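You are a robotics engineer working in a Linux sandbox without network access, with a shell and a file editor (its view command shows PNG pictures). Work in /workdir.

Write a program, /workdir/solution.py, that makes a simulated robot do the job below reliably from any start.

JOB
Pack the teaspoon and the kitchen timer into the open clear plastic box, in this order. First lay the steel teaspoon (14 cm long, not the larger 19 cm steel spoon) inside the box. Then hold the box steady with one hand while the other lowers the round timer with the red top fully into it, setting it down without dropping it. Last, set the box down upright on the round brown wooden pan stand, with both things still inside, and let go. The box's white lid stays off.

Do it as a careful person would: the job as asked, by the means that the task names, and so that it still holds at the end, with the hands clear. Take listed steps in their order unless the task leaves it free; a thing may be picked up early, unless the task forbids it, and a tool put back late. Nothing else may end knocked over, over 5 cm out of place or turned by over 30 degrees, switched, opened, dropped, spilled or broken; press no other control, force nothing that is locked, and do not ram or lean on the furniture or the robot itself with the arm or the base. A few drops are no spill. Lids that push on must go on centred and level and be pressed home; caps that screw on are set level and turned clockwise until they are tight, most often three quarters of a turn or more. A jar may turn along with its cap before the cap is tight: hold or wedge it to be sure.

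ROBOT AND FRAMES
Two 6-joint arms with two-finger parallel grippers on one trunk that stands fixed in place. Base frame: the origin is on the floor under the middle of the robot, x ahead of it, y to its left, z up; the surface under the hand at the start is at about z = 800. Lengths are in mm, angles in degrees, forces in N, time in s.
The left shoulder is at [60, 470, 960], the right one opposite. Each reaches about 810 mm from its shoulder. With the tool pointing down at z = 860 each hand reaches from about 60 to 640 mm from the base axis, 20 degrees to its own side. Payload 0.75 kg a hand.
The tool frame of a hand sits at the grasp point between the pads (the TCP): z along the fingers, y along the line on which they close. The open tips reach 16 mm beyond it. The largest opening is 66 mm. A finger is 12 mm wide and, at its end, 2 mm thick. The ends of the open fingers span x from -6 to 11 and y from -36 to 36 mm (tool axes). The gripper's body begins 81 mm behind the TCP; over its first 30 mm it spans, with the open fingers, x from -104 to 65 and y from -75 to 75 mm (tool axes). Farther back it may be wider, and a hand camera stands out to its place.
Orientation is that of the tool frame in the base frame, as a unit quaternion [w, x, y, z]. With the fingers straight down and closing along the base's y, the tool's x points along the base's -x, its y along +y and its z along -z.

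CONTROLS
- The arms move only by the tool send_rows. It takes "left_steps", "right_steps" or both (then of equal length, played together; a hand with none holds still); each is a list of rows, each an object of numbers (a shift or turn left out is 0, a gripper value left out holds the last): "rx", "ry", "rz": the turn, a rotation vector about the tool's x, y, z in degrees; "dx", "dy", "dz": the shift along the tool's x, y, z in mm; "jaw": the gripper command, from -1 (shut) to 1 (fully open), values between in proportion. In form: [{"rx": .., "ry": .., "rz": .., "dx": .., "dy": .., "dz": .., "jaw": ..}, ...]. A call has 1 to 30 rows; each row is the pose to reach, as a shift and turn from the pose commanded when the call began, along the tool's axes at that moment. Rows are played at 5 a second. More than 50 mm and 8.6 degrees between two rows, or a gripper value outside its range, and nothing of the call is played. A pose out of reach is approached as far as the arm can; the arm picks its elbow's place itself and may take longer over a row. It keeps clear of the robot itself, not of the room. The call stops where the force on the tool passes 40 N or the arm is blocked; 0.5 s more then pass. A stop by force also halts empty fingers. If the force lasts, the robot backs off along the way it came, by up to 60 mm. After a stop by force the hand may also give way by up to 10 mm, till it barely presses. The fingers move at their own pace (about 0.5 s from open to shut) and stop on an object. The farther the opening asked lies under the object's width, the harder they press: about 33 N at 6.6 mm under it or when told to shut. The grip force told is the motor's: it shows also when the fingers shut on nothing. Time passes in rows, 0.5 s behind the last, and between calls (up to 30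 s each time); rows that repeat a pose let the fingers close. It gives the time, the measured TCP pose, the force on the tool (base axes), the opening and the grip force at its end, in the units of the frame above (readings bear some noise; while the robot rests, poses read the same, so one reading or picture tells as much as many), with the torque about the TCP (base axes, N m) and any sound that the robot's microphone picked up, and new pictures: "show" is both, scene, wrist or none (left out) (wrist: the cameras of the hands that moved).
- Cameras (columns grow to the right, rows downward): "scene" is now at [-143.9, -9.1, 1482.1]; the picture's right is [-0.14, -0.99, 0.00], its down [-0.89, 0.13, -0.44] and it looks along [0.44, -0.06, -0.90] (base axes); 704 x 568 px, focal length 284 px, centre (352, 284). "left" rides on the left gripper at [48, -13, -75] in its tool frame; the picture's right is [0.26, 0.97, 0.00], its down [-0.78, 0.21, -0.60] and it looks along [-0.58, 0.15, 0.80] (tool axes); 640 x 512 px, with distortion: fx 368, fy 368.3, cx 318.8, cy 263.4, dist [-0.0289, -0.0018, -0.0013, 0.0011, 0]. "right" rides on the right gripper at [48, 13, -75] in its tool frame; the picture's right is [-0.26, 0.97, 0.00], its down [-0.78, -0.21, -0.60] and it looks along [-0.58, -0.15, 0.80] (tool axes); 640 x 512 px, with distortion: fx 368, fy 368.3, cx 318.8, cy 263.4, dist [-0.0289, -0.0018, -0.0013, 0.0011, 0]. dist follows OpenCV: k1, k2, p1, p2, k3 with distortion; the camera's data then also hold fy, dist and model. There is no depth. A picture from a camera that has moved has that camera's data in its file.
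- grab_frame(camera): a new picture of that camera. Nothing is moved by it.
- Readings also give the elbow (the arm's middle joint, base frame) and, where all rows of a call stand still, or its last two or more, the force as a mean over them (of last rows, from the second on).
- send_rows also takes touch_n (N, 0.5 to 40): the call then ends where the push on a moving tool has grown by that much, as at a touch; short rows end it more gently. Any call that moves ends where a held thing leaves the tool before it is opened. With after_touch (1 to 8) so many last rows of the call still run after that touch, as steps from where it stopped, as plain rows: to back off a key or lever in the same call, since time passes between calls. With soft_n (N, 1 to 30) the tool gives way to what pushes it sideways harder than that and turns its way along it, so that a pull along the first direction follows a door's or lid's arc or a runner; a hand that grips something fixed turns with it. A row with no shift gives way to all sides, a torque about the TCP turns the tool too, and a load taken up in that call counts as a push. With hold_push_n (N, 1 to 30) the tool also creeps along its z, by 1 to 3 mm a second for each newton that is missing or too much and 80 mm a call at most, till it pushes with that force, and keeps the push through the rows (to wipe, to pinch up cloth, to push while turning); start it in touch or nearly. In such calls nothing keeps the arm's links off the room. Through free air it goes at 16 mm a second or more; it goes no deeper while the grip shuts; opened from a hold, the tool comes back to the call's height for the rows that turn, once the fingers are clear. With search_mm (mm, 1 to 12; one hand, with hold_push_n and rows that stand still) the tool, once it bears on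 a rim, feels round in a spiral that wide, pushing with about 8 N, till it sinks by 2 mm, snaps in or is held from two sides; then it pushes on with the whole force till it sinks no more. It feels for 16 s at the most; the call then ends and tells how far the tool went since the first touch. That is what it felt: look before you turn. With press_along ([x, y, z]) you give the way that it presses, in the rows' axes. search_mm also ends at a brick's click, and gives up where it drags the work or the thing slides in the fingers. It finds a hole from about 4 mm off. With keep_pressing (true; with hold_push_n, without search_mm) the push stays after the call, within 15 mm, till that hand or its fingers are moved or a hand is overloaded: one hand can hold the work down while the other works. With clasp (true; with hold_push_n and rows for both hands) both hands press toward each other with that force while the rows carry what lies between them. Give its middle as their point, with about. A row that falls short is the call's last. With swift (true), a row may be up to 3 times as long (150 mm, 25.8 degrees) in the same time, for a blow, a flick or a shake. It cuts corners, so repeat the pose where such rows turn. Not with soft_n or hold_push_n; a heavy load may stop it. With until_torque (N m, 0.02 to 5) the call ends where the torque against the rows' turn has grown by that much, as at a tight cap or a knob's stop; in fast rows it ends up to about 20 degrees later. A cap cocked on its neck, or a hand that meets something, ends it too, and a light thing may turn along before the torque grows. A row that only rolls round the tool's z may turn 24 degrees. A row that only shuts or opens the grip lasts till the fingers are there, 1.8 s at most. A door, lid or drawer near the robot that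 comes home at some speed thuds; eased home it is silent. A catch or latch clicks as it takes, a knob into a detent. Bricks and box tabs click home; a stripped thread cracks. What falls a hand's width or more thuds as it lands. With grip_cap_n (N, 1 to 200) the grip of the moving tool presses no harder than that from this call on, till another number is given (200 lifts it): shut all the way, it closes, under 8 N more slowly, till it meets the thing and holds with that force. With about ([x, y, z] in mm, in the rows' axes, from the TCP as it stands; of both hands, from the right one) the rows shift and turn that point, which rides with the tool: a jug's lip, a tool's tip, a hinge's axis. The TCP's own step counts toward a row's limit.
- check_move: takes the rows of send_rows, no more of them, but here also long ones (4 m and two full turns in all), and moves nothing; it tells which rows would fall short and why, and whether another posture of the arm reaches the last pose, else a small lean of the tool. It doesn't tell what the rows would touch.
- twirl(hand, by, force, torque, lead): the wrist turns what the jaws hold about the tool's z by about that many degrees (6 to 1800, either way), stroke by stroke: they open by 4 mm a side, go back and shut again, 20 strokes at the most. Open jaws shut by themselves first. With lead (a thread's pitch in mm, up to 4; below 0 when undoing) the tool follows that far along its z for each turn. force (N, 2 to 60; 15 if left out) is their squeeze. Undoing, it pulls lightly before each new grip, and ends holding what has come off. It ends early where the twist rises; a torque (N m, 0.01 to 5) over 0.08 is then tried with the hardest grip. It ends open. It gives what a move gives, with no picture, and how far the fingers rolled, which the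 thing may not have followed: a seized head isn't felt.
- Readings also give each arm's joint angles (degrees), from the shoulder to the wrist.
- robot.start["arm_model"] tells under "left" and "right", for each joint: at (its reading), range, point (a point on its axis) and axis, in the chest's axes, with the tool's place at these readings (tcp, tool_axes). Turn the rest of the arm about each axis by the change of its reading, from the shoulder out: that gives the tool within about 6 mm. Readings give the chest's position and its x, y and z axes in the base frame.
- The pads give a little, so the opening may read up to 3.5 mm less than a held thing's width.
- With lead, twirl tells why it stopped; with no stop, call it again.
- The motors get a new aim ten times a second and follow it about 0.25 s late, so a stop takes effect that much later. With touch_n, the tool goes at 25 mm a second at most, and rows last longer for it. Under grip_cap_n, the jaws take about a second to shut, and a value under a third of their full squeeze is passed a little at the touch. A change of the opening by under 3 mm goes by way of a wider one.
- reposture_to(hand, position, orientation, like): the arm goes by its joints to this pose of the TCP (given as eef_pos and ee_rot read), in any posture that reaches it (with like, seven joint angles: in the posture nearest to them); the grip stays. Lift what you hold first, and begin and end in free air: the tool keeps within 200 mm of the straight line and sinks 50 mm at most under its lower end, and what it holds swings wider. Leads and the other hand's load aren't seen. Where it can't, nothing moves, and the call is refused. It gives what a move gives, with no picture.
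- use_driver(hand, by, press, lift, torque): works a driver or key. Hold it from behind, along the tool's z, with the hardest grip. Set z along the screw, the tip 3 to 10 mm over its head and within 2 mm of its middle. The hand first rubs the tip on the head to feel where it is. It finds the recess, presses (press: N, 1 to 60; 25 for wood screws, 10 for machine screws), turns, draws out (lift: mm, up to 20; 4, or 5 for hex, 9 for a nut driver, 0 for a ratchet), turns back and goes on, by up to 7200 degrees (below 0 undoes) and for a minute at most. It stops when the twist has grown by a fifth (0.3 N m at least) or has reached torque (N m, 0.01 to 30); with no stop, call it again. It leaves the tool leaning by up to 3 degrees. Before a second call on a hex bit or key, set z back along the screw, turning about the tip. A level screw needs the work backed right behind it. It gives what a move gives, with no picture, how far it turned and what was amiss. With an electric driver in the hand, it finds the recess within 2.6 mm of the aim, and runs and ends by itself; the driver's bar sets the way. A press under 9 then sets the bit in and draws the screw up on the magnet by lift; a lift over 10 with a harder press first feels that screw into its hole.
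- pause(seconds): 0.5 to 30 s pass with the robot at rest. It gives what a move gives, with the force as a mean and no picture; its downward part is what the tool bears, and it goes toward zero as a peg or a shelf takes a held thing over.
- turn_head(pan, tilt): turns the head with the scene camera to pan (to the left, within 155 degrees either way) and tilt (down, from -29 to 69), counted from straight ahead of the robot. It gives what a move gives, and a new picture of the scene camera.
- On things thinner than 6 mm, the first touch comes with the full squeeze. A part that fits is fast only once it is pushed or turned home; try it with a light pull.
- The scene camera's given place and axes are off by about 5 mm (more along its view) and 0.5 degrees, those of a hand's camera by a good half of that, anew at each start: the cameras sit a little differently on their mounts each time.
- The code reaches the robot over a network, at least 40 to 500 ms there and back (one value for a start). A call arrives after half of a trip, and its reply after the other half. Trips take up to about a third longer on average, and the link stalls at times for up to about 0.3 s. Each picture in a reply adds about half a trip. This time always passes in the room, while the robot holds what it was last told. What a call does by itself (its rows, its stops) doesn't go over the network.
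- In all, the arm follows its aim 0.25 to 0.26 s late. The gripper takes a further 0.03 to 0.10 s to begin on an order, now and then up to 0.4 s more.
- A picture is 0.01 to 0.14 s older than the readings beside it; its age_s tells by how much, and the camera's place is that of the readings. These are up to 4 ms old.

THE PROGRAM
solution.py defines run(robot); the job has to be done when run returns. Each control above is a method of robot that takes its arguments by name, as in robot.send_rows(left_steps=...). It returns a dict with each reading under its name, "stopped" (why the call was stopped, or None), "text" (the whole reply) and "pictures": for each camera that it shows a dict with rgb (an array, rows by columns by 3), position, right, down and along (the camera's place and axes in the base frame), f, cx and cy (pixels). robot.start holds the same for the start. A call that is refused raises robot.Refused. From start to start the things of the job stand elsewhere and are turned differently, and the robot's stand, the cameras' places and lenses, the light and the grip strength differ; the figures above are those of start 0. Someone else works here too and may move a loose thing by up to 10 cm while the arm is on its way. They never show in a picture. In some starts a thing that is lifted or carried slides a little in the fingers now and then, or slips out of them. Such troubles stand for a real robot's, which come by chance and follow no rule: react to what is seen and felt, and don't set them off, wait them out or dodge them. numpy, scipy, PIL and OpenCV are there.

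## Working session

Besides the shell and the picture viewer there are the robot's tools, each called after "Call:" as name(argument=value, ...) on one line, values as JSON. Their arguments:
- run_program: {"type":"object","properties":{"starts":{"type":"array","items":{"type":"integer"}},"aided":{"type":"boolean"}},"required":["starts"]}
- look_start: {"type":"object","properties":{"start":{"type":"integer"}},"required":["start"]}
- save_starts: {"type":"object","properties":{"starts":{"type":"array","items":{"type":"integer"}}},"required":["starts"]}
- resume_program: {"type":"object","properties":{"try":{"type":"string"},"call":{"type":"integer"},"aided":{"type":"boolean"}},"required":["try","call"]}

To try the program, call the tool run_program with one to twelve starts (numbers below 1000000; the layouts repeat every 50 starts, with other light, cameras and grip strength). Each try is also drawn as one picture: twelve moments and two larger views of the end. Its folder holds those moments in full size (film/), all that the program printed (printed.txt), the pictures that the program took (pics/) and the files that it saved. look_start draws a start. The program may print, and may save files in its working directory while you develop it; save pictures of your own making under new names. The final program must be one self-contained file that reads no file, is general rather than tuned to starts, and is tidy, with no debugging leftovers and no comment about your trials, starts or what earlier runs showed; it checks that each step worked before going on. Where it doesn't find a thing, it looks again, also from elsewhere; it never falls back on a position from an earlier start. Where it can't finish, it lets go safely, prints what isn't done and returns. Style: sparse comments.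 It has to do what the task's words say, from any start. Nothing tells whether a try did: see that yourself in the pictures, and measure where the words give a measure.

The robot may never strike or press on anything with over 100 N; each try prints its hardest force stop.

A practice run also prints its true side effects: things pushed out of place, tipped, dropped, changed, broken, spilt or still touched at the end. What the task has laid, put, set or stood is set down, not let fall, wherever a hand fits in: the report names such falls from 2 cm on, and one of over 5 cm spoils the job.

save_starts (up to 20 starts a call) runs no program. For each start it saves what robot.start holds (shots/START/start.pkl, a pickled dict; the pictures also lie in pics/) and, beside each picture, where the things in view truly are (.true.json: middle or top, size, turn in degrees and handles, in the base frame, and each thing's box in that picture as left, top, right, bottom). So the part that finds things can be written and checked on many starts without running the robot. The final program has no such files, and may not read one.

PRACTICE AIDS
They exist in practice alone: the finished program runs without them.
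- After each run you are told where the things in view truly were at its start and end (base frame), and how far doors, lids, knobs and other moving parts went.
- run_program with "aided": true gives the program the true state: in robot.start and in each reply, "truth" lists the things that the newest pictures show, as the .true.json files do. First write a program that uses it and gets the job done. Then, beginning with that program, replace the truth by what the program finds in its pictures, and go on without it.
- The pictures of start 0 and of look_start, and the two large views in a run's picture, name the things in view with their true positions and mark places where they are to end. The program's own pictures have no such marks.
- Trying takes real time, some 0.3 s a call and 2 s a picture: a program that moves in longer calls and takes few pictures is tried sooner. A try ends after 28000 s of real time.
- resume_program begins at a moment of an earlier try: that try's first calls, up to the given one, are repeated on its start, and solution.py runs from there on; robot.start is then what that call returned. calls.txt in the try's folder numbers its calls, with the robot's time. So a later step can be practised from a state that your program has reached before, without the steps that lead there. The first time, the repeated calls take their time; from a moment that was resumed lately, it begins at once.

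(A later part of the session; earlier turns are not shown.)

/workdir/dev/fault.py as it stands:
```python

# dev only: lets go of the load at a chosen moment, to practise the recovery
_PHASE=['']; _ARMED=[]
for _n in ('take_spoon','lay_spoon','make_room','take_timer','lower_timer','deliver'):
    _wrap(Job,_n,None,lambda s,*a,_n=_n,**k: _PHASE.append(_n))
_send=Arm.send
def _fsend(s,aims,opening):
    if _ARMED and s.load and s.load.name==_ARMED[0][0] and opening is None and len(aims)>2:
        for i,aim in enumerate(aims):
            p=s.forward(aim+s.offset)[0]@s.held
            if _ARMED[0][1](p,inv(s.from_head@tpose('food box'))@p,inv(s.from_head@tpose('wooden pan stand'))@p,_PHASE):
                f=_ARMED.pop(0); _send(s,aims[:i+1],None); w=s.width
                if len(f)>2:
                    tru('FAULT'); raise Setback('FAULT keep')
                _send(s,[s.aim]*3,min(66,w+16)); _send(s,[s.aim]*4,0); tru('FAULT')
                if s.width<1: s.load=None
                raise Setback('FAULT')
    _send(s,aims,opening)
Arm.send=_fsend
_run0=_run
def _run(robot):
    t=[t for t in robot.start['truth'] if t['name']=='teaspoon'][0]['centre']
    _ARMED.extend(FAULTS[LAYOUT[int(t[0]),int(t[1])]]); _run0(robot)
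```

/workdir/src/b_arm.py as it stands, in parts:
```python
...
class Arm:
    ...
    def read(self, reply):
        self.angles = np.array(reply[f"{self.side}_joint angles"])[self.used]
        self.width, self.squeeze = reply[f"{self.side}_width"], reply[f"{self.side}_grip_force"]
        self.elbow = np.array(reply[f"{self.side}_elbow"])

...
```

```bash
cd /workdir; cat src/c_job.py
```

```text
# ---------------------------------------------------------------- grips and places
# The box's own x points to the end where the spoon's bowl lies. For the timer that end is turned to the left.

def wall_grip(side, along, yaw, lean, depth):
    """The hand's pose in the box's frame as it pinches one of the sloping long walls."""
    return shift(along, 37.8 * side, BOX_HEIGHT - depth) @ turn(x=-10 * side) @ tips_at((0, 0), 0, yaw, lean)


def timer_grip(yaw):
    """On the timer's body, under the dial."""
    return tips_at((0, 0), 26, yaw, -22)


def spoon_grip(lean, skew=0.0):
    """On the raised neck, with the bowl in the camera's view."""
    return tips_at((1, 0), 3.5 + abs(lean) / 14, 180 + skew, lean)


def spoon_grips(arm, spoon, lean):
    """That grip, then askew or tipped toward the shoulder for where the reach calls for it."""
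    across = np.cross((0, 0, 1), unit(apply(inv(spoon), arm.shoulder) * (1, 1, 0)))
    ways = sorted(grid((0, 8, 16), range(-12, 13, 4)), key=lambda way: way[0] + 1.5 * abs(way[1]))
    return [turn(*(tip * across)) @ spoon_grip(lean, skew) for tip, skew in ways]


def gap_to_box(box, points):
    """The least distance, seen from above, from the box's rim to any of the points."""
    beyond = abs(apply(inv(box), points)[:, :2]) - (BOX_HALF - 25)
    return (norm(np.maximum(beyond, 0), axis=1) + np.minimum(beyond.max(1), 0)).min() - 25


def raised_to(goal, z):
    return shift(z=z - apply(goal, TIPS)[2]) @ goal


def unrolled(spoon):
    """The spoon's pose without its roll about the neck."""
    x, y, z = apply(spoon, (0, 0, 10))
    return standing(x, y, yaw_of(spoon), z) @ turn(y=-np.degrees(np.arcsin(spoon[2, 0]))) @ shift(z=-10)


SPOON_RESTS = standing(0, 2, -10, BOX_FLOOR), standing(0, -2, 10, BOX_FLOOR)
TIMER_REST = standing(-24, 0, -76, 12)  # on the spoon's handle, with room for a finger behind it
STEADYING_GRIP = wall_grip(-1, 22, 0, 32, 19)  # leans away from the hand that brings the timer
CARRYING_GRIPS = [wall_grip(side, 0, yaw, lean, 25)
                  for lean in (0, -15, 15, -30, 30) for side in (1, -1) for yaw in (0, 180)]
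WIDTHS = {SPOON: (3.9, 12), TIMER: (54, 64), BOX: (1.5, 8)}
CLOSINGS = {SPOON: (10, 6.5, 0), TIMER: (0,), BOX: (19, 15, 11, 7.5, 0)}  # stepwise, so that nothing is jolted
RELEASES = {SPOON: (13,), TIMER: (60, OPEN), BOX: (8, 12, 24)}
LIFTS = {SPOON: 75, TIMER: 72, BOX: 25}
WORK_PLACES = {SPOON: (330, 160), BOX: (320, -10), TIMER: (340, -260)}
FINDERS = {BOX: find_box, TIMER: find_timer, SPOON: find_spoon, STAND: find_stand}
LOOKOUTS = ((300, 130), -10), ((400, 200), -75), ((290, 330), 0)  # places and yaws for the left hand


# ---------------------------------------------------------------- the job

class Job:
    def __init__(self, robot):
        self.robot = robot
        self.left, self.right = self.arms = Arm(robot, "left"), Arm(robot, "right")
        self.places = {}  # as the head's camera sees them
        self.packed = set()
        self.mistaken = {shape: [] for shape in FINDERS}  # places where a close look did not show it
        self.edge = None

    def get_ready(self):
        for arm in self.arms:
            for yaw in (-15, 15, -40):
                arm.move(tips_at((400, 240 * arm.outward), COUNTER + 270, yaw * arm.outward, -50), OPEN)
                if arm.find_own_fingers():
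                    break
            self.park(arm)
        self.robot.turn_head(pan=0, tilt=55)

    def park(self, *arms):
        for arm in arms:
            goal = tips_at((310, 350 * arm.outward), TRAVEL_HEIGHT if arm.load else COUNTER + 190, 0)
            if norm(twist_to(arm.pose, goal)) > 25:
                arm.travel(goal, None if arm.load else OPEN)

    def holder(self, shape):
        return next((arm for arm in self.arms if arm.load is shape), None)

    # looking

    def head_view(self):
        view = View(self.robot.grab_frame(camera="scene")["pictures"]["scene"])
        for arm in self.arms:
            arm.hide_from_head(view)
        return view

    def survey(self):
        """Find the things with the hands out of the way."""
        self.park(self.right, self.left)
        view = self.head_view()
        self.edge = self.edge or find_counter_edge(view)
        for shape in FINDERS:
            if shape is SPOON and (SPOON in self.packed or self.holder(SPOON)):
                continue
            if not (self.look_for(shape, view) or shape is SPOON and self.look_into_box() or self.look_around(shape)):
                self.mistaken[shape].clear()
                raise Setback(f"the {shape.name} is not to be seen")

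    def look_for(self, shape, view):
        if shape is STAND and STAND in self.places:
            view.hide(apply(self.places[BOX], BOX_SOLID), 4)
            if stand_is_at(view, self.places[STAND]):
                return True
        for pose in FINDERS[shape](view):
            if xy(pose)[0] > self.edge and all(norm(xy(pose) - place) > 30 for place in self.mistaken[shape]):
                self.note(shape, pose)
                return True
        return False

    def look_around(self, shape):
        """Search with the free hands' cameras, and with the head's while each hand is elsewhere."""
        for arm in self.arms:
            for (x, y), yaw in () if arm.load else LOOKOUTS:
                arm.travel(arm.within_reach(tips_at((x, y * arm.outward), COUNTER + 220, yaw * arm.outward, 8)))
                arm.look()
                view = arm.view(zoom=0.35)
                view.pose = inv(arm.from_head) @ view.pose
                if self.look_for(shape, self.head_view()) or self.look_for(shape, view):
                    self.park(arm)
                    return True
            self.park(arm)
        return False

    def look_into_box(self):
        """True if the spoon lies in the box."""
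        arm = self.left if xy(self.places[BOX])[1] > 0 else self.right
        box = self.sight(arm, BOX, tips_at((0, 0), 0, -90 * arm.outward - 90), 130)
        rest = spoon_in(arm.view(), box)
        self.park(arm)
        if rest is not None:
            self.packed.add(SPOON)
            self.places[BOX] = self.places[BOX] @ turn(z=180 * (rest[0, 0] < 0))
        return rest is not None

    def note(self, shape, pose):
        yaw = yaw_of(pose) if shape in (BOX, SPOON) else 0.0
        if shape is BOX:
            bowl_end = yaw_of(self.places[BOX]) if SPOON in self.packed else 85
            yaw = bowl_end + wrap(yaw - bowl_end, 180)
        self.places[shape] = standing(*xy(pose), yaw)

    def sight(self, arm, shape, grip, height, span=100):
        """Find a thing with a hand's camera, from near the place where the hand is to work on it."""
        guess = arm.from_head @ self.places[shape]
        arm.travel(arm.viewpoint(shape, guess, raised_to(guess @ grip, COUNTER + height), span))
        view = arm.look()
        if self.left.load is shape:
            self.left.hide_fingers(view, guess @ inv(self.left.held))
        self.mistaken[shape].append(xy(self.places[shape]))
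        pose = arm.spot(view, shape, guess)
        self.mistaken[shape].clear()
        arm.from_head = shift(*(xy(pose) - xy(self.places[shape])))
        return pose

    # handling

    def close_on(self, arm, shape, pose, grip):
        arm.set_opening(*CLOSINGS[shape])
        if arm.squeeze < 10 or not WIDTHS[shape][0] < arm.width < WIDTHS[shape][1]:
            raise Setback(f"the {shape.name} is not properly in the fingers")
        held = inv(arm.pose) @ pose
        arm.load, arm.held = shape, shift(y=-apply(held @ grip, TIPS)[1]) @ held

    def feel_load(self, arm):
        shape = arm.load
        if shape is not SPOON and arm.width < WIDTHS[shape][0]:  # a spoon that has rolled is too thin to feel
            arm.load = None
            raise Setback(f"the {shape.name} has slipped out")

    def examine_load(self, arm):
        """Measure in the newest picture how the spoon or the timer lies in the fingers. True if as it was taken."""
        self.feel_load(arm)
        view, guess = arm.view(with_load=True), arm.pose @ arm.held
        result = locate(view, arm.load, guess, 8, 0, doubt(guess, (4, 1.5, 4, 4, 5, 3), arm.pose @ shift(4, 0, 6)))
        if result.match > 0.75:
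            arm.held = inv(arm.pose) @ result.pose
        return result.match > 0.6 and norm(twist_to(guess, result.pose)[:5]) < 10

    def release(self, arm):
        openings, arm.load = RELEASES.get(arm.load, (arm.width + 14,)), None
        arm.set_opening(*openings)
        arm.move(raised_to(arm.pose, COUNTER + 95), pace=14)

    def set_down(self, arm, goal, pace, early=30):
        """Lower the load till it rests, and let go. Having slid, it may touch down so many mm early."""
        short = arm.lower(goal, pace)
        if -2 < short < 11 and arm.load is BOX:
            arm.lower(shift(z=-min(short + 3, 10)) @ goal, pace)
        self.feel_load(arm)
        if short > early:
            raise Setback(f"the {arm.load.name} does not go all the way down")
        self.release(arm)

    def carry(self, arm, place):
        """Move the load to a place on the counter."""
        goal = arm.from_head @ place @ inv(arm.held)
        above = shift(z=LIFTS[arm.load]) @ goal
        if arm.tips[2] < apply(above, TIPS)[2]:
            arm.move(raised_to(arm.pose, apply(above, TIPS)[2]), pace=9)
        arm.move(shift(z=-3) @ above, pace=20)
        self.places[arm.load] = place
        self.set_down(arm, goal, 7)

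    def put_down(self, arm):
        """Set the load down on a free spot of the counter, handy for what comes next."""
        shape = arm.load
        others = np.vstack([apply(pose, other.solid[::4] * share)[:, :2]
                            for other, pose in self.places.items() if other is not shape for share in (0.5, 1)])

        def cost(place):
            points = apply(place, shape.solid[::2])[:, :2]
            room = min(cdist(points, others).min(), 145 - abs(points[:, 0] - self.edge - 135).max())
            return norm(xy(place) - WORK_PLACES[shape]) + 30 * max(0, 40 - room)

        places = [standing(*spot, yaw_of(arm.pose @ arm.held) + turned) for turned in (0, 45, -45)
                  for spot in grid(self.edge + np.arange(60, 220, 20), range(-360, 361, 20))]
        grip = arm.choose(arm.from_head, [place @ inv(arm.held) for place in sorted(places, key=cost)])
        self.carry(arm, grip @ arm.held)

    def free_hands(self, keep=None):
        """Set down what the hands still hold and withdraw them, the one at the box last."""
        for arm in sorted(self.arms, key=lambda arm: arm.load is BOX):
            arm.read(self.robot.pause(seconds=0.5))
            if arm.load:
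                with suppress(Setback):
                    self.feel_load(arm)
            if arm.load and (arm.pose @ arm.held)[2, 3] > COUNTER + 6:
                if arm.load is not keep:
                    self.put_down(arm)
            elif arm.tips[2] < COUNTER + 75:
                self.release(arm)

    def obstacles(self):
        return {shape: apply(pose, shape.solid) for shape, pose in self.places.items()
                if shape is not BOX and shape not in self.packed}

    # the spoon

    def spoon_pickups(self):
        """The arms that can take the spoon, each with the lean of its hand."""
        spoon = self.places[SPOON]
        ways = [(arm, lean) for lean in (0, -14, 14) for arm in self.arms]
        stretches = [arm.stretch(arm.from_head @ spoon @ spoon_grip(lean)) for arm, lean in ways]
        return [way for way, stretch in zip(ways, stretches) if stretch <= max(REACH - 10, min(stretches))]

    def spoon_plan(self, box, margin):
        """A way to take the spoon clear of the box that also reaches into it, and the spoon's place there."""
        fingers = block((-22, 0, 22), (-35, 0, 35), (-42,))
        for rest in SPOON_RESTS:
            for arm, lean in self.spoon_pickups():
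                if (gap_to_box(box, apply(self.places[SPOON] @ spoon_grip(lean), fingers)) > margin / 2 - 10
                        and arm.reaches(arm.from_head @ box @ rest @ spoon_grip(lean), margin)):
                    return arm, lean, rest
        return None

    def take_spoon(self, arm, lean):
        guess = arm.from_head @ self.places[SPOON]
        spoon = unrolled(self.sight(arm, SPOON, arm.choose(guess, spoon_grips(arm, guess, lean)), 100))
        grip = arm.choose(spoon, spoon_grips(arm, spoon, lean))
        arm.move(shift(z=72) @ spoon @ grip, 32)
        arm.move(shift(z=20) @ spoon @ grip, pace=18)
        spoon = arm.spot(arm.look(), SPOON)
        goal = unrolled(spoon) @ grip
        goal = raised_to(goal, max(apply(goal, TIPS)[2], COUNTER))
        arm.set_opening(16)
        arm.trim(goal, 1.5)
        if arm.lower(goal) > 1.5:
            arm.lower(goal)
        arm.trim(goal, 1.5)
        self.close_on(arm, SPOON, spoon, grip)
        arm.move_by(z=22, pace=10)
        arm.look()
        self.examine_load(arm)

    def lay_spoon(self, arm, rest):
        def grip():
            return rest @ inv(unrolled(arm.pose @ arm.held)) @ arm.pose

        box = self.sight(arm, BOX, grip(), 130)
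        self.examine_load(arm)
        arm.move(shift(z=78) @ box @ grip(), pace=25)
        goal = arm.spot(arm.look(), BOX) @ grip()
        arm.move(shift(z=61) @ goal, pace=10)
        arm.trim(goal)
        arm.move(shift(z=22) @ goal, pace=10)
        arm.trim(goal)
        self.set_down(arm, goal, 7, early=14)
        arm.set_opening(OPEN)
        box = self.sight(arm, BOX, inv(box) @ arm.pose, 130)
        if spoon_in(arm.view(), box) is None:
            raise Setback("the teaspoon is not in the box")
        self.packed.add(SPOON)

    def pack_spoon(self):
        arm, box = self.holder(SPOON), self.places[BOX]
        if arm:
            for rest in SPOON_RESTS:
                if arm.reaches(arm.from_head @ box @ rest @ inv(unrolled(arm.pose @ arm.held)) @ arm.pose, 15):
                    return self.lay_spoon(arm, rest)
            return self.put_down(arm)
        plan = self.spoon_plan(box, 20)
        if plan is None:
            return self.make_room()
        arm, lean, rest = plan
        self.take_spoon(arm, lean)
        return self.lay_spoon(arm, rest)

    # the box

    def ready_for_timer(self, box, margin):
        timer = self.places[TIMER]
        return (abs(wrap(yaw_of(box) - 85)) < 28 - margin / 3
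                and apply(inv(box), timer[:3, 3])[0] < -50 - margin
                and gap_to_box(box, apply(timer, TIMER_SOLID)) > margin - 10
                and self.left.reaches(self.left.from_head @ box @ STEADYING_GRIP, margin)
                and self.right.reaches(self.right.from_head @ box @ TIMER_REST @ timer_grip(0), margin))

    def box_moves(self):
        """Ways to bring the box where both hands can work on it: an arm, its grip and the new place."""
        box, obstacles = self.places[BOX], self.obstacles()
        goals = [standing(*place, yaw) for place in grid(self.edge + np.arange(70, 220, 15), range(-105, 106, 15))
                 for yaw in (85, 72, 98)]

        def cost(goal):
            crowding = sum(max(0, 60 - gap_to_box(goal, points)) for points in obstacles.values())
            return (norm(xy(goal) - (320, -10)) + 0.5 * norm(xy(goal) - xy(box))
                    + 2 * abs(yaw_of(goal) - 85) + 2 * crowding)

        for goal in sorted(goals, key=cost):
            if any(gap_to_box(goal, points) < (32 if shape is SPOON else 15) for shape, points in obstacles.items()):
                continue
            way = [gap_to_box(nudged(box, twist), obstacles[TIMER]) for twist in np.linspace(0, twist_to(box, goal), 9)]
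            if min(way) < min(15, way[0] - 1) or not self.ready_for_timer(goal, 38):
                continue
            if SPOON not in self.packed and not self.spoon_plan(goal, 36):
                continue
            for grip in CARRYING_GRIPS:
                if norm(apply(box @ grip, TIPS)[:2] - xy(self.places[TIMER])) < 65:
                    continue
                for arm in self.arms[::-1]:
                    ends = [arm.posture(arm.from_head @ pose @ grip, 35) for pose in (box, goal)]
                    if all(end is not None for end in ends) and abs(ends[1][5] - ends[0][5]) < 175:
                        yield arm, grip, goal

    def take_box(self, arm, grip):
        box = self.sight(arm, BOX, grip, 125)
        arm.move(raised_to(box @ grip, box[2, 3] + BOX_HEIGHT + 22))
        box = arm.spot(arm.look(), BOX)
        arm.set_opening(26)
        arm.move(box @ grip, pace=12)
        if arm.tips[2] > apply(box @ grip, TIPS)[2] + 2:
            arm.move(box @ grip)
        arm.trim(box @ grip, 1.5)
        self.close_on(arm, BOX, box, grip)

    def make_room(self):
        """Bring the box to where both hands reach it, or first clear away what hinders that."""
        move = next(self.box_moves(), None)
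        distance = {shape: norm(xy(pose) - WORK_PLACES[BOX]) for shape, pose in self.places.items()}
        if move:
            arm, grip, goal = move
            self.take_box(arm, grip)
            self.carry(arm, goal)
        elif SPOON not in self.packed and distance[SPOON] < distance[TIMER]:
            arm, lean = self.spoon_pickups()[0]
            self.take_spoon(arm, lean)
            self.put_down(arm)
        else:
            self.take_timer()
            self.put_down(self.right)

    # the timer

    def take_timer(self):
        arm = self.right
        guess = arm.from_head @ self.places[TIMER]
        fingers = block((-20, 20), (-58, -33, 33, 58), (-25,))
        grips = [timer_grip(15 + turned) for turned in (0, 20, -20, 40, -40, 60, -60, 80)]
        grips.sort(key=lambda grip: -min(gap_to_box(self.places[BOX], apply(self.places[TIMER] @ grip, fingers)), 12))
        timer = self.sight(arm, TIMER, arm.choose(guess, grips), 115, 20)
        grip = arm.choose(timer, grips)
        for rise, pace in ((50, 25), (29, 8)):
            goal = standing(*xy(timer)) @ grip
            arm.move(shift(z=rise) @ goal, pace=pace)
            timer = arm.spot(arm.look(), TIMER)
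            arm.trim(standing(*xy(timer)) @ grip, 0.8)
        timer = standing(*xy(timer))
        if arm.lower(timer @ grip) > 8:
            raise Setback("the fingers did not get round the timer")
        self.close_on(arm, TIMER, timer @ grip @ inv(timer_grip(0)), timer_grip(0))
        arm.move_by(z=20, pace=10)

    def lower_timer(self):
        arm = self.right
        box = self.sight(arm, BOX, shift(-20, 55) @ TIMER_REST @ timer_grip(0), 125, 0)
        self.take_timer()
        goal = box @ TIMER_REST @ inv(arm.held)
        away = xy(arm.pose @ arm.held) - xy(box @ TIMER_REST)
        if norm(away) > 150:
            arm.move(shift(*(115 * unit(away)), 6) @ goal, pace=25)
        arm.move(raised_to(arm.pose, apply(goal, TIPS)[2] + 68), pace=16)
        arm.move(shift(z=64) @ goal, pace=20)
        arm.look()
        if not self.examine_load(arm):
            raise Setback("the timer has slid in the fingers")
        box = arm.spot(arm.view(), BOX)
        goal = box @ TIMER_REST @ inv(arm.held)
        arm.move(shift(z=53) @ goal, pace=8)
        arm.trim(goal, 1.5)
        arm.move(shift(z=20) @ goal, pace=10)
        arm.trim(goal)
        self.set_down(arm, goal, 5, early=18)
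        self.packed.add(TIMER)
        arm.move(shift(*(-70 * box[:2, 0]), 20) @ arm.pose)
        self.park(arm)

    # the stand

    def examine_box(self, arm, view):
        """Measure with the head's camera where the lifted box is and how it hangs in the fingers."""
        self.feel_load(arm)
        guess, pinch = inv(arm.from_head) @ arm.pose @ arm.held, apply(inv(arm.held), TIPS)
        result = locate(view, BOX, guess, 40, 8, doubt(guess, (30, 30, 1, 3, 3, 2), guess @ shift(*pinch)))
        self.places[BOX] = result.pose if result.match > 0.7 else guess
        arm.from_head = shift(*(arm.tips - apply(self.places[BOX], pinch))[:2])
        arm.held = inv(arm.pose) @ arm.from_head @ self.places[BOX]

    def deliver(self):
        """Carry the box, held in the left hand, onto the stand."""
        arm = self.left
        box, pinch = arm.pose @ arm.held, apply(inv(arm.held), TIPS)
        arm.held = arm.held @ shift(*pinch) @ turn(x=3 * np.sign(pinch[1])) @ shift(*-pinch)  # it droops once lifted
        self.places[BOX] = inv(arm.from_head) @ box
        self.look_for(STAND, self.head_view())
        arm.move(standing(*xy(box), yaw_of(box), COUNTER + 48) @ inv(arm.held), pace=8)
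        rests = [standing(0, 0, yaw_of(box) + turned, STAND_HEIGHT) for turned in (0, 25, -25, 50, -50)]
        for _ in range(4):
            stand = arm.from_head @ self.places[STAND]
            goal = stand @ arm.choose(stand, [rest @ inv(arm.held) for rest in rests])
            arm.move(shift(z=28) @ goal, pace=20)
            view = self.head_view()
            self.examine_box(arm, view)
            if not self.look_for(STAND, view):
                raise Setback("the pan stand is not where it was")
            if norm(xy(self.places[STAND]) - xy(self.places[BOX])) < 8 and tilt_of(self.places[BOX]) < 5:
                break
        self.set_down(arm, goal, 5)

    def check_result(self):
        self.park(self.left)
        view, left_at = self.head_view(), self.places[BOX]
        box = locate(view, BOX, standing(*xy(left_at), yaw_of(left_at), COUNTER + STAND_HEIGHT), 24, 8)
        timer = locate(view, TIMER, box.pose @ shift(z=10), 44, 0, doubt(box.pose, PROPPED))
        self.places[BOX] = box.pose
        if box.match < 0.5 or not self.look_for(STAND, view) or norm(xy(box.pose) - xy(self.places[STAND])) > 20:
            raise Setback("the box is not on the middle of the stand")
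        if timer.match < 0.5:
            raise Setback("the timer is not in the box")

    def advance(self):
        """Take the next step. True once all is done."""
        self.free_hands(keep=SPOON)
        self.survey()
        box = self.places[BOX]
        timer = apply(inv(box), self.places[TIMER][:3, 3])
        if SPOON not in self.packed:
            self.pack_spoon()
            return False
        if (abs(timer[:2]) < BOX_HALF - 15).all():
            if TIMER not in self.packed:
                print("Not as asked: the timer fell into the box instead of being set down.")
            self.packed.add(TIMER)
            grips = [shift(25 if timer[0] < 0 else -25) @ grip for grip in CARRYING_GRIPS[:12]]
            self.take_box(self.left, self.left.choose(self.left.from_head @ box, grips + [STEADYING_GRIP]))
        else:
            self.packed.discard(TIMER)
            if not self.ready_for_timer(box, 22):
                self.make_room()
                return False
            self.take_box(self.left, STEADYING_GRIP)
            self.lower_timer()
        self.deliver()
        self.check_result()
        return True


def run(robot):
    job, setbacks = Job(robot), Counter()
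    with suppress(Setback):
        job.get_ready()
    for _ in range(20):
        try:
            if job.advance():
                print("The box stands on the pan stand with the teaspoon and the timer in it.")
                return
        except Setback as setback:
            print(f"Setback: {setback}.")
            setbacks[str(setback)] += 1
            if setbacks[str(setback)] == 6:
                break
    with suppress(Setback):
        job.free_hands()
        job.park(job.right, job.left)
    left_out = [f"the {shape.name} is not in the box" for shape in (SPOON, TIMER) if shape not in job.packed]
    print("Not done:", ", ".join(left_out + ["the box is not properly on the pan stand."]))
```

```bash
cd /workdir; cat dev/fbuild.py; python3 dev/fbuild.py 15:spoon_low,box_half 24:spoon_box,timer_low 3:box_lift; wc solution.py
```

```text
import sys; sys.path.insert(0,'/workdir/dev'); import geo
L={}
for n in range(40):
    t=geo.truth(n); t=t if isinstance(t,dict) else {x['name']:x for x in t}; L[int(t['teaspoon']['centre'][0]),int(t['teaspoon']['centre'][1])]=n
K={'spoon_low':"('teaspoon',lambda p,b,s,ph:p[2,3]>850)",
'spoon_box':"('teaspoon',lambda p,b,s,ph:norm(xy(b))<15 and p[2,3]<885)",
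'spoon_rim':"('teaspoon',lambda p,b,s,ph:norm(xy(b))<55)",
'timer_low':"('timer',lambda p,b,s,ph:p[2,3]>850)",
'timer_rim':"('timer',lambda p,b,s,ph:norm(xy(b))<85)",
'timer_box':"('timer',lambda p,b,s,ph:norm(xy(b))<35 and p[2,3]<865)",
'box_room':"('box',lambda p,b,s,ph:'deliver' not in ph and p[2,3]>815 and norm(xy(b))>20)",
'box_lift':"('box',lambda p,b,s,ph:'deliver' in ph and norm(xy(b))>30)",
'box_half':"('box',lambda p,b,s,ph:'deliver' in ph and norm(xy(s))<75)",
'timer_keep':"('timer',lambda p,b,s,ph:norm(xy(b))<35 and p[2,3]<850,1)",
'box_keep':"('box',lambda p,b,s,ph:'deliver' in ph and norm(xy(s))<30,1)",
'box_on':"('box',lambda p,b,s,ph:'deliver' in ph and norm(xy(s))<30)"}
F='{'+','.join('%s:[%s]'%(a.split(':')[0],','.join(K[k] for k in a.split(':')[1].split(','))) for a in sys.argv[1:])+'}'
src=''.join(open('/workdir/'+f).read() for f in ('src/a_see.py','src/b_arm.py','src/c_job.py','dev/rec.py'))
open('/workdir/solution.py','w').write(src+'\nLAYOUT=%r\nFAULTS=%s\n'%(L,F)+open('/workdir/dev/fault.py').read())
 1433  7897 68512 solution.py
```

Call:
run_program(starts=[15,24,3], aided=true)

```text
start 15: the program ran to its end; ended at 246 s after 160 calls; force stops 0; side effects: none; picture: runs/025_start15/film.png
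truly, at the start (base frame, mm): teaspoon middle [385.0, 180.0, 807.0], turned 173.0 degrees; food box middle [353.0, 22.0, 830.0], turned 99.0 degrees; kitchen timer middle [325.0, -175.0, 817.0], turned 68.0 degrees; wooden pan stand middle [376.0, 326.0, 807.0], turned -12.0 degrees; dial middle [325.0, -175.0, 848.0], turned to 0.0 degrees (shut 0.0, open 355.0); banana slice middle [546.0, 18.0, 818.0], turned -41.0 degrees; banana slice middle [546.0, 19.0, 809.0], turned -35.0 degrees; banana slice middle [542.0, 63.0, 818.0], turned -84.0 degrees; banana slice middle [543.0, 61.0, 809.0], turned -76.0 degrees; black grape middle [537.0, 270.0, 812.0], turned -111.0 degrees; banana slice middle [552.0, 97.0, 818.0], turned 30.0 degrees; banana slice middle [577.0, 43.0, 816.0], turned -34.0 degrees; green grape middle [532.0, 293.0, 812.0], turned -24.0 degrees; spoilt banana slice middle [584.0, -10.0, 809.0], turned 96.0 degrees; banana slice middle [573.0, 45.0, 808.0], turned -27.0 degrees; green grape middle [549.0, 248.0, 812.0], turned 82.0 degrees
truly, at the end (base frame, mm): teaspoon middle [372.0, 324.0, 824.0], turned 95.0 degrees; food box middle [375.0, 323.0, 843.0], turned 105.0 degrees; kitchen timer middle [384.0, 286.0, 839.0], turned 85.0 degrees; wooden pan stand middle [376.0, 326.0, 806.0], turned -12.0 degrees; dial middle [390.0, 283.0, 869.0], turned to 0.1 degrees (shut 0.0, open 355.0); lid middle [350.0, 549.0, 813.0], turned -90.0 degrees; green grape middle [532.0, 293.0, 812.0], turned -24.0 degrees; left burner knob middle [529.0, -497.0, 856.0], turned to 0.0 degrees (shut 0.0, open 140.0); black grape middle [537.0, 270.0, 812.0], turned -111.0 degrees; orange segment middle [554.0, 311.0, 811.0], turned 95.0 degrees;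 green grape middle [549.0, 248.0, 812.0], turned 82.0 degrees; orange segment middle [565.0, 263.0, 812.0], turned 141.0 degrees; apple wedge middle [585.0, 325.0, 813.0], turned -82.0 degrees; green grape middle [590.0, 359.0, 812.0], turned -23.0 degrees; black grape middle [566.0, 232.0, 812.0], turned 69.0 degrees; green grape middle [589.0, 278.0, 812.0], turned -51.0 degrees
truly, parts that move: dial turns from 0 (shut) to 355 (open) degrees: 0 at the start, 0 to 0.1 on the way, 0.1 at the end; left burner knob turns from 0 (shut) to 140 (open) degrees: 0 at the start, 0 to 0 on the way, 0 at the end
Setback: FAULT.
Setback: FAULT.
Setback: the left hand stopped: stopped in row 3 (left hand): the held thing left the tool; the commanded pose is now the measured one.
The box stands on the pan stand with the teaspoon and the timer in it.

start 24: the program ran to its end; ended at 243 s after 154 calls; force stops 0; side effects: none; picture: runs/025_start24/film.png
truly, at the start (base frame, mm): teaspoon middle [271.0, 158.0, 807.0], turned 11.0 degrees; food box middle [383.0, 46.0, 830.0], turned 164.0 degrees; kitchen timer middle [412.0, -150.0, 817.0], turned -49.0 degrees; wooden pan stand middle [372.0, 322.0, 807.0], turned -83.0 degrees; dial middle [412.0, -150.0, 848.0], turned to 0.0 degrees (shut 0.0, open 355.0); banana slice middle [546.0, 18.0, 818.0], turned -41.0 degrees; banana slice middle [546.0, 19.0, 809.0], turned -35.0 degrees; banana slice middle [542.0, 63.0, 818.0], turned -84.0 degrees; banana slice middle [543.0, 61.0, 809.0], turned -76.0 degrees; banana slice middle [552.0, 97.0, 818.0], turned 30.0 degrees; banana slice middle [577.0, 43.0, 816.0], turned -34.0 degrees; banana slice middle [552.0, 97.0, 809.0], turned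 21.0 degrees; banana slice middle [573.0, 45.0, 808.0], turned -27.0 degrees; spoilt banana slice middle [584.0, -10.0, 809.0], turned 96.0 degrees; mango cube middle [604.0, 13.0, 825.0], turned -153.0 degrees; mango cube middle [608.0, 40.0, 826.0], turned 87.0 degrees
truly, at the end (base frame, mm): teaspoon middle [366.0, 319.0, 824.0], turned 74.0 degrees; food box middle [369.0, 318.0, 843.0], turned 85.0 degrees; kitchen timer middle [369.0, 294.0, 841.0], turned -14.0 degrees; wooden pan stand middle [372.0, 322.0, 806.0], turned -83.0 degrees; dial middle [373.0, 288.0, 870.0], turned to -0.0 degrees (shut 0.0, open 355.0); lid middle [350.0, 549.0, 813.0], turned -90.0 degrees; green grape middle [532.0, 293.0, 812.0], turned -24.0 degrees; left burner knob middle [529.0, -497.0, 856.0], turned to 0.0 degrees (shut 0.0, open 140.0); black grape middle [537.0, 270.0, 812.0], turned -111.0 degrees; orange segment middle [554.0, 312.0, 811.0], turned 95.0 degrees; green grape middle [549.0, 248.0, 812.0], turned 82.0 degrees; orange segment middle [565.0, 263.0, 812.0], turned 141.0 degrees; apple wedge middle [584.0, 326.0, 813.0], turned -82.0 degrees; green grape middle [590.0, 359.0, 812.0], turned -23.0 degrees; black grape middle [566.0, 232.0, 812.0], turned 69.0 degrees; green grape middle [589.0, 278.0, 812.0], turned -51.0 degrees
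truly, parts that move: dial turns from 0 (shut) to 355 (open) degrees: 0 at the start, 0 to 0.1 on the way, -0 at the end; left burner knob turns from 0 (shut) to 140 (open) degrees: 0 at the start, 0 to 0 on the way, 0 at the end; top drawer slides from 0 (shut) to 665 (open) mm: 0 at the start, 0 to 0 on the way, 0 at the end
Setback: FAULT.
Setback: FAULT.
The box stands on the pan stand with the teaspoon and the timer in it.

start 3: the program ran to its end; ended at 179 s after 114 calls; force stops 0; side effects: none; picture: runs/025_start3/film.png
truly, at the start (base frame, mm): teaspoon middle [325.0, 156.0, 807.0], turned 159.0 degrees; food box middle [322.0, -42.0, 830.0], turned -97.0 degrees; kitchen timer middle [428.0, -169.0, 817.0], turned 106.0 degrees; wooden pan stand middle [373.0, 286.0, 807.0], turned 5.0 degrees; dial middle [428.0, -169.0, 848.0], turned to 0.0 degrees (shut 0.0, open 355.0); black grape middle [587.0, 270.0, 812.0], turned -111.0 degrees; green grape middle [582.0, 293.0, 812.0], turned -24.0 degrees; green grape middle [599.0, 248.0, 812.0], turned 82.0 degrees; banana slice middle [602.0, 97.0, 818.0], turned 30.0 degrees; black grape middle [616.0, 232.0, 812.0], turned 69.0 degrees; banana slice middle [592.0, 63.0, 818.0], turned -84.0 degrees; banana slice middle [602.0, 97.0, 809.0], turned 21.0 degrees; orange segment middle [615.0, 263.0, 812.0], turned 141.0 degrees; orange segment middle [604.0, 312.0, 811.0], turned 95.0 degrees; banana slice middle [593.0, 61.0, 809.0], turned -76.0 degrees; banana slice middle [596.0, 18.0, 818.0], turned -41.0 degrees
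truly, at the end (base frame, mm): teaspoon middle [372.0, 288.0, 824.0], turned 72.0 degrees; food box middle [375.0, 286.0, 843.0], turned -98.0 degrees; kitchen timer middle [374.0, 259.0, 840.0], turned 104.0 degrees; wooden pan stand middle [373.0, 286.0, 806.0], turned 5.0 degrees; dial middle [377.0, 253.0, 870.0], turned to 0.0 degrees (shut 0.0, open 355.0); lid middle [400.0, 549.0, 813.0], turned -90.0 degrees; green grape middle [582.0, 293.0, 812.0], turned -24.0 degrees; left burner knob middle [579.0, -497.0, 856.0], turned to 0.0 degrees (shut 0.0, open 140.0); black grape middle [587.0, 270.0, 812.0], turned -111.0 degrees; orange segment middle [604.0, 312.0, 811.0], turned 95.0 degrees; green grape middle [599.0, 248.0, 812.0], turned 82.0 degrees; kitchen scale tare button middle [584.0, 515.0, 819.0], slid to -0.0 (shut 0.0, open 2.0); orange segment middle [615.0, 263.0, 812.0], turned 141.0 degrees; apple wedge middle [634.0, 326.0, 813.0], turned -82.0 degrees; black grape middle [616.0, 232.0, 812.0], turned 69.0 degrees; green grape middle [640.0, 359.0, 812.0], turned -23.0 degrees
truly, parts that move: dial turns from 0 (shut) to 355 (open) degrees: 0 at the start, 0 to 0.1 on the way, 0 at the end; left burner knob turns from 0 (shut) to 140 (open) degrees: 0 at the start, 0 to 0 on the way, 0 at the end; kitchen scale tare button slides from 0 (shut) to 2 (open) mm: -0 at the start, -0 to -0 on the way, -0 at the end
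Setback: FAULT.
The box stands on the pan stand with the teaspoon and the timer in it.
```

```bash
cd /workdir; cat src/a_see.py src/b_arm.py src/c_job.py > solution.py; python3 -c "import ast;ast.parse(open('solution.py').read())"; grep -n "truth\|open(\|pickle\|FAULT" solution.py | head; wc solution.py
```

```text
 1333  7418 62493 solution.py
```

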